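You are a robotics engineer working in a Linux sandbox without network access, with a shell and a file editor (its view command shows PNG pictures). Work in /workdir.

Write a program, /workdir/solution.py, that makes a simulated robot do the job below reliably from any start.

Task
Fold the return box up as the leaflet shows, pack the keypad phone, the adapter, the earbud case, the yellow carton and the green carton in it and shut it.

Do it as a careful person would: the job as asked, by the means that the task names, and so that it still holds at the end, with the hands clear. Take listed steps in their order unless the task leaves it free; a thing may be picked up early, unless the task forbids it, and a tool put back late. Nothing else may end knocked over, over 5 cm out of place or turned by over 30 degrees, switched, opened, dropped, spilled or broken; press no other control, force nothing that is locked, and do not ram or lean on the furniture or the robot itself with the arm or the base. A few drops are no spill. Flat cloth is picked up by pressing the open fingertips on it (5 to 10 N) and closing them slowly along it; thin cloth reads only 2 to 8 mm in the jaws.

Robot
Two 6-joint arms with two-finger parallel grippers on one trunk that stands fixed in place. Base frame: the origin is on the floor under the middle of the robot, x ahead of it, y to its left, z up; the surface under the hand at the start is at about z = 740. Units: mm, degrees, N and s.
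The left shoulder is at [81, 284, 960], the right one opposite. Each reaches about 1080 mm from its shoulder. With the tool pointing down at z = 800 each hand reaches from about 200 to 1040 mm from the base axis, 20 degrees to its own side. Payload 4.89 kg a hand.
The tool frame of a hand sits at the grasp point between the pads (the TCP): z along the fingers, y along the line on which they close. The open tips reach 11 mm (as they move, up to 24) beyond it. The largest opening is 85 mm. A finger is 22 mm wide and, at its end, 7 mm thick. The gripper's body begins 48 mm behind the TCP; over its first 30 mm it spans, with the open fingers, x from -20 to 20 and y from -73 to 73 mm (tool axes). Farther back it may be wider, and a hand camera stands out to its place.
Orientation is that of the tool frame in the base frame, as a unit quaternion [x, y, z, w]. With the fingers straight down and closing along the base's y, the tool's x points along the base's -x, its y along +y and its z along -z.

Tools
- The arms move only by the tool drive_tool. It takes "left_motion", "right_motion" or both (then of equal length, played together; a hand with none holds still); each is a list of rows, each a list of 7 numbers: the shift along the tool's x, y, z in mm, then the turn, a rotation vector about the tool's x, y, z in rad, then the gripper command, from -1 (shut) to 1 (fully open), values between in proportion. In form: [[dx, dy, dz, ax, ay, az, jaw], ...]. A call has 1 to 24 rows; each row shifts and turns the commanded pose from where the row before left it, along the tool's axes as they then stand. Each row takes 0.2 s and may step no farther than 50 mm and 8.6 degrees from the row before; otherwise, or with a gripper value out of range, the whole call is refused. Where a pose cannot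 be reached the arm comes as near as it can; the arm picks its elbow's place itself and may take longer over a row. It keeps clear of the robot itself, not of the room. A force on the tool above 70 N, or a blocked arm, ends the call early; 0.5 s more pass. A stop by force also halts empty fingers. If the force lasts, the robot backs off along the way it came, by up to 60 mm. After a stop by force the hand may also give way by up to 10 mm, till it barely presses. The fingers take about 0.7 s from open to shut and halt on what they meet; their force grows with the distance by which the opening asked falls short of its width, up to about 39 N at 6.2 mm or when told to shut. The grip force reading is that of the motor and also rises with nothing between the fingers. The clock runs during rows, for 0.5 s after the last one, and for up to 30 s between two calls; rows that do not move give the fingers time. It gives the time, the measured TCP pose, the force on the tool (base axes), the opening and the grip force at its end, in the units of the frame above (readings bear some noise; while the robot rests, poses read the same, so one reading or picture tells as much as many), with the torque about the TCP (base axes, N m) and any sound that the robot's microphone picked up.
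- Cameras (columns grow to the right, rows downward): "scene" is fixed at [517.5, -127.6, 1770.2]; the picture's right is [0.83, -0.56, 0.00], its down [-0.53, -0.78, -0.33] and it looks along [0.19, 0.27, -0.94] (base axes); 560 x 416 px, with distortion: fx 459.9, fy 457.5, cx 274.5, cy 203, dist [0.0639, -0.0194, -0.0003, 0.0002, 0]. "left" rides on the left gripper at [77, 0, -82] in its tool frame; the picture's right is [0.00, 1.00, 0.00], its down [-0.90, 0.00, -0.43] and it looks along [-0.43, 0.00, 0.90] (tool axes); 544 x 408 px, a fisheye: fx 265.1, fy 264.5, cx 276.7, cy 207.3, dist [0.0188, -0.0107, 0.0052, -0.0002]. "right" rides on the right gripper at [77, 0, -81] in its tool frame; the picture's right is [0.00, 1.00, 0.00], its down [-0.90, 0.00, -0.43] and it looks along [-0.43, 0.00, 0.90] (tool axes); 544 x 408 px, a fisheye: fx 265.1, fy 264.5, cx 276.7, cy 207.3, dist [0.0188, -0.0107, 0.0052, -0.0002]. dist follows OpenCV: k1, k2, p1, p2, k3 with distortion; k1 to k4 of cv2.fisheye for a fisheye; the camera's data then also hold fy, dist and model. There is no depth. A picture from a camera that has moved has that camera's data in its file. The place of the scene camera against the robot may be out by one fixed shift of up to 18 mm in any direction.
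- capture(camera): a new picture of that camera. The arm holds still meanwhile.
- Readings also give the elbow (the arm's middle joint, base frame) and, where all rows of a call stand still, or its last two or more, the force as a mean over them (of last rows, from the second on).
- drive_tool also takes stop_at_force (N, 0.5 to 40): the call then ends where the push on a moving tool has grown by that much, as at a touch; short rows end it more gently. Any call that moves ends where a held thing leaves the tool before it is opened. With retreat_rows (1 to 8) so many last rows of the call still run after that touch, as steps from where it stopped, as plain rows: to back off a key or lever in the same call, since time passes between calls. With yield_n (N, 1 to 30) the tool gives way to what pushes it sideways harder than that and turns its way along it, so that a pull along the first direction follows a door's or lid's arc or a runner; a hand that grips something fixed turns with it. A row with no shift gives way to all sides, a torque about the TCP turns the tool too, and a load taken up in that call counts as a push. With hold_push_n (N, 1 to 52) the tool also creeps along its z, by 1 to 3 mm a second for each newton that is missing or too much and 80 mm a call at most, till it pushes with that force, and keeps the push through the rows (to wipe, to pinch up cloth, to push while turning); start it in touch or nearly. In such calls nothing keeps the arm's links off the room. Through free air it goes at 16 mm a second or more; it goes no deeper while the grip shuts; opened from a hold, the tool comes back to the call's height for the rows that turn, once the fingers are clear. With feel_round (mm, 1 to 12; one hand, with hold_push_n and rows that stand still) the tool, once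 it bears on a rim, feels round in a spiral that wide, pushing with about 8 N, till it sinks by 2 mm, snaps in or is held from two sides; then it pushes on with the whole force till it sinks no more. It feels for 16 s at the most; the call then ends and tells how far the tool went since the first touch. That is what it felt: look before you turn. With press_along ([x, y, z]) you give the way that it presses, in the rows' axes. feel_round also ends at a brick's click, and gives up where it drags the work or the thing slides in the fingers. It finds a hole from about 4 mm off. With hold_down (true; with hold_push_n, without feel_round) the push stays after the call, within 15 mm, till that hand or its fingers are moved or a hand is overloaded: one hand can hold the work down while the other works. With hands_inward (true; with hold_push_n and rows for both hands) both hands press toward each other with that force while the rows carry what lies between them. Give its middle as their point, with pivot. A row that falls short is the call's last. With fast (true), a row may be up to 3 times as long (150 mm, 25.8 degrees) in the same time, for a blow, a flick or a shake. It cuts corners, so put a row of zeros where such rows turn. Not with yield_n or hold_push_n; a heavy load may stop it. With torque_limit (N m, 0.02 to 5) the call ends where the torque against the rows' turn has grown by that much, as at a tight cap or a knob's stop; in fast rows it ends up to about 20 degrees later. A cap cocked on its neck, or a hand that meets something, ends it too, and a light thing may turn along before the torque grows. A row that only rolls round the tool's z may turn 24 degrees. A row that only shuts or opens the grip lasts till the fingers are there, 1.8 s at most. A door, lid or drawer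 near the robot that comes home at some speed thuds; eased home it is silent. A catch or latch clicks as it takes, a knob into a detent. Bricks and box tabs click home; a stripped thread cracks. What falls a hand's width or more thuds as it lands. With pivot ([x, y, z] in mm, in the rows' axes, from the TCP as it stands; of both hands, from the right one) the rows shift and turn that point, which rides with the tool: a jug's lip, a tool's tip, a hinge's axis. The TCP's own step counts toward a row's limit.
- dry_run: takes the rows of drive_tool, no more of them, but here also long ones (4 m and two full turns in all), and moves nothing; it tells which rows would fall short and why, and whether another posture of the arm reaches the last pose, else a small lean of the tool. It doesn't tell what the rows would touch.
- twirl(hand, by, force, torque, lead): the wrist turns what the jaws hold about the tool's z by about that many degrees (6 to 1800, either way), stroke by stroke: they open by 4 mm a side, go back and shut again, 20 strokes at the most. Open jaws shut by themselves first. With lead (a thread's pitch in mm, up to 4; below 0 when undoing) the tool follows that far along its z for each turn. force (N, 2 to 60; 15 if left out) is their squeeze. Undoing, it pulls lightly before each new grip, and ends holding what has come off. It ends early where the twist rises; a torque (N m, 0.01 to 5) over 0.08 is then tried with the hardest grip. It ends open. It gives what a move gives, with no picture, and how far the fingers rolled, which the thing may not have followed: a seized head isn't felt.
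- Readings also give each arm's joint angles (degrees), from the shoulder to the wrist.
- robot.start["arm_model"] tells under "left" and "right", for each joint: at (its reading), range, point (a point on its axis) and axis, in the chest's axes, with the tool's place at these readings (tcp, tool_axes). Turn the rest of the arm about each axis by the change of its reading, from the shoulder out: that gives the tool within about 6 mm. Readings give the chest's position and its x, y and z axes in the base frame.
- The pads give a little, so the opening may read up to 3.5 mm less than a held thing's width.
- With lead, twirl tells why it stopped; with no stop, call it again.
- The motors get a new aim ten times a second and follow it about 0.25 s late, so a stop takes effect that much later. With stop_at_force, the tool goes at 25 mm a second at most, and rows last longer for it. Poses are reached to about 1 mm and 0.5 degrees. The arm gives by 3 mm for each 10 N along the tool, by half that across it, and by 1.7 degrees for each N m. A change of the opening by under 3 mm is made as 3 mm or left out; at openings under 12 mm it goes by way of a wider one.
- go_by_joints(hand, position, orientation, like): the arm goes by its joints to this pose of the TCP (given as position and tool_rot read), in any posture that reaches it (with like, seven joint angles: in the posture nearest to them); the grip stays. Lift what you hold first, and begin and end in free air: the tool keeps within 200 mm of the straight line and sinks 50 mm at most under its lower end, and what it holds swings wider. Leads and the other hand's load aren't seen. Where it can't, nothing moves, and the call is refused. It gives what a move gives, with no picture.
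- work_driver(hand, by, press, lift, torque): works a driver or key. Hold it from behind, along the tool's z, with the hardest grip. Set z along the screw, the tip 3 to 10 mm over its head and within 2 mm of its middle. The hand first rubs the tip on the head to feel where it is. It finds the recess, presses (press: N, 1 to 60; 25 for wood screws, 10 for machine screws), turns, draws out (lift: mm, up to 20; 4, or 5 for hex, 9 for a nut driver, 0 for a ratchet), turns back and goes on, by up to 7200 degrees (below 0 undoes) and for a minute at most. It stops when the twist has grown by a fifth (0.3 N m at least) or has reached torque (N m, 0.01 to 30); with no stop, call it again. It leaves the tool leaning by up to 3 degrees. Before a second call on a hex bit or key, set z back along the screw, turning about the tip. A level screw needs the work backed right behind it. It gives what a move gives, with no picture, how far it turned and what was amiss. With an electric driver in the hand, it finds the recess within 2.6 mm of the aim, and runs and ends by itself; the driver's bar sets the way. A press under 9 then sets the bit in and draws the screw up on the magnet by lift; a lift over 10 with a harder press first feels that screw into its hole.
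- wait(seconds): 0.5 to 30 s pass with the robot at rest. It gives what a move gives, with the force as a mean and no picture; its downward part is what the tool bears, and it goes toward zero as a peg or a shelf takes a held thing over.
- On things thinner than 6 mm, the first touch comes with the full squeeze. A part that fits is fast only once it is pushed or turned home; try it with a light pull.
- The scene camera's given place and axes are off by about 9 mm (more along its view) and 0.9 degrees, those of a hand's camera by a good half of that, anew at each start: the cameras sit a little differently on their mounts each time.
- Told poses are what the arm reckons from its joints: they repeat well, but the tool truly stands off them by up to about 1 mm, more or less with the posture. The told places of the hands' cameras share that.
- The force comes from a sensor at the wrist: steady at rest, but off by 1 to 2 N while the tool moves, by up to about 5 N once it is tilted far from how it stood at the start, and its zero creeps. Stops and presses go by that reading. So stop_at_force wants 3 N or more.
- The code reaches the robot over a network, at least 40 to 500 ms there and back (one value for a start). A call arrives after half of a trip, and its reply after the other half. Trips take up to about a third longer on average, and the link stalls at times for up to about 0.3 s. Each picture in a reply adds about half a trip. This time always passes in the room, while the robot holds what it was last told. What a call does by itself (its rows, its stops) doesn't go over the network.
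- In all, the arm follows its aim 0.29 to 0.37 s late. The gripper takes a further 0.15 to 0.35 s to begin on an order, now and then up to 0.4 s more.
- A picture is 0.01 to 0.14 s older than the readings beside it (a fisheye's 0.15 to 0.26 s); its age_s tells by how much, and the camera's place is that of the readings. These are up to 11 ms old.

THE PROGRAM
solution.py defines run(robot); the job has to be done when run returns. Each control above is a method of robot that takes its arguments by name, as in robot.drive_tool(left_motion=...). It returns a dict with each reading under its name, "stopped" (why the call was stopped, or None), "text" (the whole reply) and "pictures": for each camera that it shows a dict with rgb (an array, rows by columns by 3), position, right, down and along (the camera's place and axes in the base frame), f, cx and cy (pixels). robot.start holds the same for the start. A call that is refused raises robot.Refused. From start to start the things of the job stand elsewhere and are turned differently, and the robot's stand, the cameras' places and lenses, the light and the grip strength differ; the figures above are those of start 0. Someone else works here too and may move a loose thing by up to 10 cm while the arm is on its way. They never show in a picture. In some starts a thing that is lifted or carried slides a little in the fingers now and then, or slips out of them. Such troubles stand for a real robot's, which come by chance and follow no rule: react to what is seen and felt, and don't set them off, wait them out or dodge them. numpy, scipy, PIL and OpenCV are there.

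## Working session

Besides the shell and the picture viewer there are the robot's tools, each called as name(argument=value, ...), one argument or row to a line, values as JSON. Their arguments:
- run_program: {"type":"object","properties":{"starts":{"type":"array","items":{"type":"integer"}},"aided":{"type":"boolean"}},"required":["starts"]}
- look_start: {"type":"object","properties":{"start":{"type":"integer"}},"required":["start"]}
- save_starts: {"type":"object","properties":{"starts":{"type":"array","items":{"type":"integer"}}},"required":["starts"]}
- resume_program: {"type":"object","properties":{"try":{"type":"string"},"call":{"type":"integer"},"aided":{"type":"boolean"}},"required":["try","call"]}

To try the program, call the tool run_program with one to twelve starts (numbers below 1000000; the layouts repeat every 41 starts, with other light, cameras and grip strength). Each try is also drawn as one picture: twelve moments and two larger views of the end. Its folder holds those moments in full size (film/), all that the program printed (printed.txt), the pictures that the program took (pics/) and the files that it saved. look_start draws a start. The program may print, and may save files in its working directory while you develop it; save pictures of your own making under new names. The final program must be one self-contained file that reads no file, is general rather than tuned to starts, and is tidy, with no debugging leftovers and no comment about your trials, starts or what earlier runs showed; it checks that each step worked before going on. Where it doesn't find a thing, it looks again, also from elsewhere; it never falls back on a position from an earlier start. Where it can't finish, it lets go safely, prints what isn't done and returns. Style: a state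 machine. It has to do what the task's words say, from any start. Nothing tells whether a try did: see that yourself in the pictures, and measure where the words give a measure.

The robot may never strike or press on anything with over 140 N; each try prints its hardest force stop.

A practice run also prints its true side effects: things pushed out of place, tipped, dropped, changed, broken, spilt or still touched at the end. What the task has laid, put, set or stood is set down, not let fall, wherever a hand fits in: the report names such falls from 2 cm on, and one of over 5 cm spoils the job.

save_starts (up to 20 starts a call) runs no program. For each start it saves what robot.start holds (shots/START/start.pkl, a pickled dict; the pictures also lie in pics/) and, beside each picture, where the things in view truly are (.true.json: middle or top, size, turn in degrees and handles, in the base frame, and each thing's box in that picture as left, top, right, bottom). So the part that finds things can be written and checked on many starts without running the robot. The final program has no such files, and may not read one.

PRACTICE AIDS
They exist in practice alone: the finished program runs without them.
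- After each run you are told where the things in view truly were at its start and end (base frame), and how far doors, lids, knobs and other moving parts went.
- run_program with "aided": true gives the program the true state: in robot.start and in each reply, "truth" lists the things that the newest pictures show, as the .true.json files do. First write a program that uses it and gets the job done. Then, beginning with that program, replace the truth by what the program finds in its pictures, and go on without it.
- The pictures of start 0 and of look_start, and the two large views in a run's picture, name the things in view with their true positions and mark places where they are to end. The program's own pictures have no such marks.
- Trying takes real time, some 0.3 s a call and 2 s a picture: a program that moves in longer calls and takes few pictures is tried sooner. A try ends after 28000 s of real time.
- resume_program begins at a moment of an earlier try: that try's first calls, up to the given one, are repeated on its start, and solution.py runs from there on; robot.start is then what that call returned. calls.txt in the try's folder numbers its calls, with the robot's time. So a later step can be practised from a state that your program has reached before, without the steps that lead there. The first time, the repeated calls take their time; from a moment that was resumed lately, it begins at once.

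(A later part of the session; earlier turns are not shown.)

```bash
cd /workdir && ls && cat src/a_base.py && cat src/d_survey.py
```

```text
crops.py
e1.py
geo.py
last.sh
lib0.py
mont.py
o41.py
pics
prim.py
runs
shots
solution.py
src
start0
tab.py
v
vis0.py
"""Folds the return box, packs five things in it and shuts it.

Units are mm, degrees, N and s. Places on the box are given in the box frame: the origin lies on the
table under the middle of the bottom, X runs to the right and Y from the front wall toward the lid.
"""
from collections import namedtuple

import cv2
import numpy as np
from scipy.optimize import least_squares
from scipy.spatial.transform import Rotation

UP = np.array([0.0, 0.0, 1.0])
FINGER_TIP = 24.0          # reach of the shut fingertips beyond the TCP
FINGER_HALF = (11.0, 7.0)  # half size of the shut fingertips along the tool's x and y
FULL_OPENING = 85.0
SIDE_STIFFNESS = 2.7       # N for each mm that the hand gives across the tool
AXIAL_STIFFNESS = 2.0      # the same along the tool

Pose = namedtuple("Pose", "place turn opening")


class Trouble(Exception):
    """A step that did not work."""


def sin(angle):
    return np.sin(np.radians(angle))


def cos(angle):
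    return np.cos(np.radians(angle))


def ray(angle):
    return np.stack([cos(angle), sin(angle)], -1)


def wrap(angle, period=360.0):
    return (angle + period / 2) % period - period / 2


def spin_about_z(angle):
    return Rotation.from_rotvec(UP * angle, degrees=True)


TOOL_DOWN = Rotation.from_quat([0, 1, 0, 0])


def attitude(spin=0.0, lean=(0.0, 0.0)):
    """The tool pointing down, its camera spun from the robot's side, its wrist leaning toward (x, y)."""
    return Rotation.from_rotvec([-lean[1], lean[0], 0], degrees=True) * spin_about_z(spin) * TOOL_DOWN


def spin_and_lean(turn):
    """The inverse of attitude, as one array."""
    back = -turn.apply(UP)
    lean = back[:2] / max(np.hypot(*back[:2]), 1e-9) * np.degrees(np.arccos(np.clip(back[2], -1, 1)))
    return np.array([(turn * attitude(0, lean).inv()).as_rotvec(degrees=True) @ back, *lean])


def tip_reach(opening):
    """How far the fingertips stand beyond the TCP: they swing back as they open."""
    return FINGER_TIP - 0.96 * (56.95 - np.sqrt(57.15 ** 2 - (opening / 2 - 4.9) ** 2))


class Frame:
    """A place and a heading on the table."""

    def __init__(self, x, y, z, yaw):
        self.origin = np.array([x, y, z], float)
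        self.yaw = float(yaw)
        self.turn = spin_about_z(yaw)

    def to_base(self, points):
        points = np.asarray(points, float)
        if points.shape[-1] == 2:
            points = np.concatenate([points, 0 * points[..., :1]], -1)
        return points @ self.turn.as_matrix().T + self.origin

    def to_local(self, points):
        return (np.asarray(points, float) - self.origin) @ self.turn.as_matrix()

    def attitude(self, spin=0.0, lean=(0.0, 0.0)):
        """As attitude(), with the camera starting on this frame's -Y side."""
        return self.turn * attitude(spin + 90, lean)

    def finger(self, point, spin=0.0, lean=(0.0, 0.0), rim=(0, 0)):
        """The pose that puts the shut fingertips at point: their middle, or their rim toward (X, Y)."""
        turn = self.attitude(spin, lean)
        toward = turn.inv().apply(self.turn.apply([rim[0], rim[1], 0]))[:2]
        tip = np.where(np.abs(toward) > 0.5, np.sign(toward), 0) * FINGER_HALF
        return Pose(self.to_base(point) - turn.apply([*tip, FINGER_TIP]), turn, 0.0)

    def jaws(self, x, front, rear, side):
        """The pose that puts the two fingertips at front and rear, both (Y, z), with the camera on side."""
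        front, rear = np.array(front, float), np.array(rear, float)
        across = rear - front
        opening = np.hypot(*across)
        turn = self.attitude(90 * side, (0, -np.degrees(np.arctan2(across[1], across[0]))))
        middle = self.to_base([x, *(front + rear) / 2])
        return Pose(middle - turn.apply(UP * tip_reach(opening)), turn, opening)


def shifted(pose, shift):
    return pose._replace(place=pose.place + np.asarray(shift, float))


class Arm:
    """One arm: its readings, and the pose that it was last told to take."""

    def __init__(self, rig, name, side):
        self.rig, self.name, self.side = rig, name, side
        self.aim = self.pose._replace(opening=FULL_OPENING if self.width > 80 else self.width * (self.width > 2))
        self.holding_down = False

    @property
    def pose(self):
        reading = self.rig.reading
        return Pose(np.array(reading[self.name + "_position"], float),
                    Rotation.from_quat(reading[self.name + "_tool_rot"]), self.width)

    @property
    def width(self):
        return float(self.rig.reading[self.name + "_gripper_width"])

    @property
    def force(self):
        return np.array(self.rig.reading[self.name + "_wrist_force"], float)

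    def take_aim_from_reading(self):
        self.aim = self.pose._replace(opening=self.aim.opening)

    def reach_margin(self, pose):
        """How far short of full stretch the arm stays at this pose."""
        wrist = pose.place - pose.turn.apply(UP * 250) - [60, -420 * self.side, 1020]
        return 925 - np.linalg.norm(wrist)

    def move(self, *poses, **options):
        return self.rig.move({self: list(poses)}, **options)

    def travel(self, *poses):
        self.rig.travel({self: list(poses)})

    def grip(self, opening):
        self.move(self.aim._replace(opening=opening))

    def lift(self, height, shift=(0, 0, 0)):
        """Goes straight up off whatever the hand presses on, then by shift."""
        self.take_aim_from_reading()
        top = shifted(self.aim, UP * height)
        self.holding_down = False
        self.move(top)
        self.take_aim_from_reading()
        if np.any(shift) or top.place[2] - self.aim.place[2] > 30:
            self.travel(shifted(top, shift))

    def touch(self, pose, force=4):
        """Moves toward pose till the hand meets something; tells whether it did."""
        return self.move(pose, stop_at_force=force)

    def hold_down(self, force):
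        down = self.aim.turn.inv().apply(-UP)
        self.move(self.aim, dwell=6, hold_push_n=force, hold_down=True, press_along=[float(v) for v in down])
        self.holding_down = True


class Rig:
    """The robot: turns poses into rows for drive_tool and keeps the newest reading."""

    def __init__(self, robot):
        self.robot = robot
        self.reading = robot.start
        self.clicks = 0
        self.left, self.right = Arm(self, "left", -1), Arm(self, "right", 1)
        self.arms = (self.left, self.right)

    def arm(self, side):
        return self.right if side > 0 else self.left

    def note(self, reply):
        self.reading = reply
        self.clicks += sum(line.count("click") for line in reply["text"].split("\n") if line.startswith("heard"))
        return reply

    def wait(self, seconds):
        self.note(self.robot.wait(seconds=seconds))

    @staticmethod
    def rows(start, end, count):
        spin = (start.turn.inv() * end.turn).as_rotvec() / count
        jaw = float(np.clip(2 * end.opening / FULL_OPENING - 1, -1, 1))
        shifts = [(start.turn * Rotation.from_rotvec(spin * k)).inv().apply(end.place - start.place) / count
                  for k in range(count)]
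        return [[float(v) for v in (*shift, *spin, jaw)] for shift in shifts]

    def move(self, paths, step=48.0, dwell=0, **options):
        """Moves the arms together through their poses; tells whether a touch ended the move."""
        rows = {arm: [] for arm in paths}
        for k in range(len(next(iter(paths.values())))):
            legs = {arm: (path[k - 1] if k else arm.aim, path[k]) for arm, path in paths.items()}
            count = max(max(np.linalg.norm(b.place - a.place) / step,
                            np.degrees((a.turn.inv() * b.turn).magnitude()) / 8.4) for a, b in legs.values())
            for arm, (a, b) in legs.items():
                rows[arm] += self.rows(a, b, max(1, int(np.ceil(count - 1e-6))))
        for arm in paths:
            rows[arm] += [[0.0] * 6 + rows[arm][-1][6:]] * dwell
        for first in range(0, len(next(iter(rows.values()))), 24):
            motions = {arm.name + "_motion": rows[arm][first:first + 24] for arm in paths}
            reply = self.note(self.robot.drive_tool(**motions, **options))
            short = "out of reach" in reply["text"]
            if reply["stopped"] or short:
                break
        touched = bool(reply["stopped"]) and "on the row's line" in reply["stopped"]
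        for arm, path in paths.items():
            line = path[-1].place - arm.aim.place
            if touched and len(path) == 1 and line @ line > 0.01:
                part = (arm.pose.place - arm.aim.place) @ line / (line @ line)
                arm.aim = path[-1]._replace(place=arm.aim.place + part * line)
            else:
                arm.aim = path[-1]
                if reply["stopped"] or short or "hold_push_n" in options:
                    arm.take_aim_from_reading()
        if short:
            raise Trouble("a pose is out of reach")
        if reply["stopped"] and "stop_at_force" not in options:
            raise Trouble("the arm was stopped: " + reply["stopped"])
        return bool(reply["stopped"])

    def travel(self, paths):
        """Moves through free air, the wrists spinning the way that keeps them off their ends."""
        fine = {arm: [] for arm in paths}
        for k in range(len(next(iter(paths.values())))):
            legs = {arm: (path[k - 1] if k else arm.aim, path[k]) for arm, path in paths.items()}
            angles = {arm: (spin_and_lean(a.turn), spin_and_lean(b.turn)) for arm, (a, b) in legs.items()}
            count = max(*(np.linalg.norm(b.place - a.place) / 47 for a, b in legs.values()),
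                        *(np.linalg.norm(b - a) / 8 for a, b in angles.values()), 1)
            for part in np.linspace(0, 1, int(np.ceil(count)) + 1)[1:]:
                for arm, (a, b) in legs.items():
                    spin, *lean = angles[arm][0] + part * (angles[arm][1] - angles[arm][0])
                    fine[arm].append(Pose(a.place + part * (b.place - a.place), attitude(spin, lean), b.opening))
        self.move(fine)
        for arm in paths:
            miss = arm.pose.place - arm.aim.place
            twist = (arm.pose.turn * arm.aim.turn.inv()).as_rotvec()
            if np.linalg.norm(miss) > 1.5 or np.degrees(np.linalg.norm(twist)) > 0.7:
                arm.take_aim_from_reading()
            else:
                arm.aim = Pose(arm.aim.place + miss / 2, Rotation.from_rotvec(twist / 2) * arm.aim.turn,
                               arm.aim.opening)

import pickle
def run(robot):
    rig=Rig(robot); out=[]
    def cap(a,tag):
        r=rig.note(robot.capture(camera=a.name)); out.append(dict(tag=tag,hand=a.name,pic=dict(r['pictures'][a.name]),place=a.pose.place,quat=a.pose.turn.as_quat(),width=a.width,truth=r.get('truth'),joints=r[a.name+'_joint angles']))
    P=lambda a,x,y,z,spin=0,lean=(0,0):Pose(np.array([x,-a.side*y,z],float),attitude(spin*a.side,lean),0)
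    rig.travel({a:[P(a,620,250,1080)] for a in rig.arms})
    for a in rig.arms: cap(a,'wide')
    rig.travel({a:[P(a,760,270,1050,0,(-24,0))] for a in rig.arms})
    for a in rig.arms: cap(a,'far')
    for a in rig.arms:
        o=rig.arm(-a.side)
        rig.travel({a:[P(a,710,60,1000,80)],o:[P(o,560,400,1000)]}); cap(a,'in')
        a.travel(P(a,720,20,940,0)); cap(a,'low')
        a.travel(P(a,700,20,1020,-70)); cap(a,'out')
    print(rig.reading['clock'])
    pickle.dump(out,open('survey.pkl','wb'))
    for a,p in ((rig.right,P(rig.right,1100,100,770)),(rig.right,P(rig.right,1100,100,930)),(rig.right,P(rig.right,1200,300,770,0,(-30,0))),(rig.right,P(rig.right,1100,100,850,0,(0,-22)))):
        pass
```

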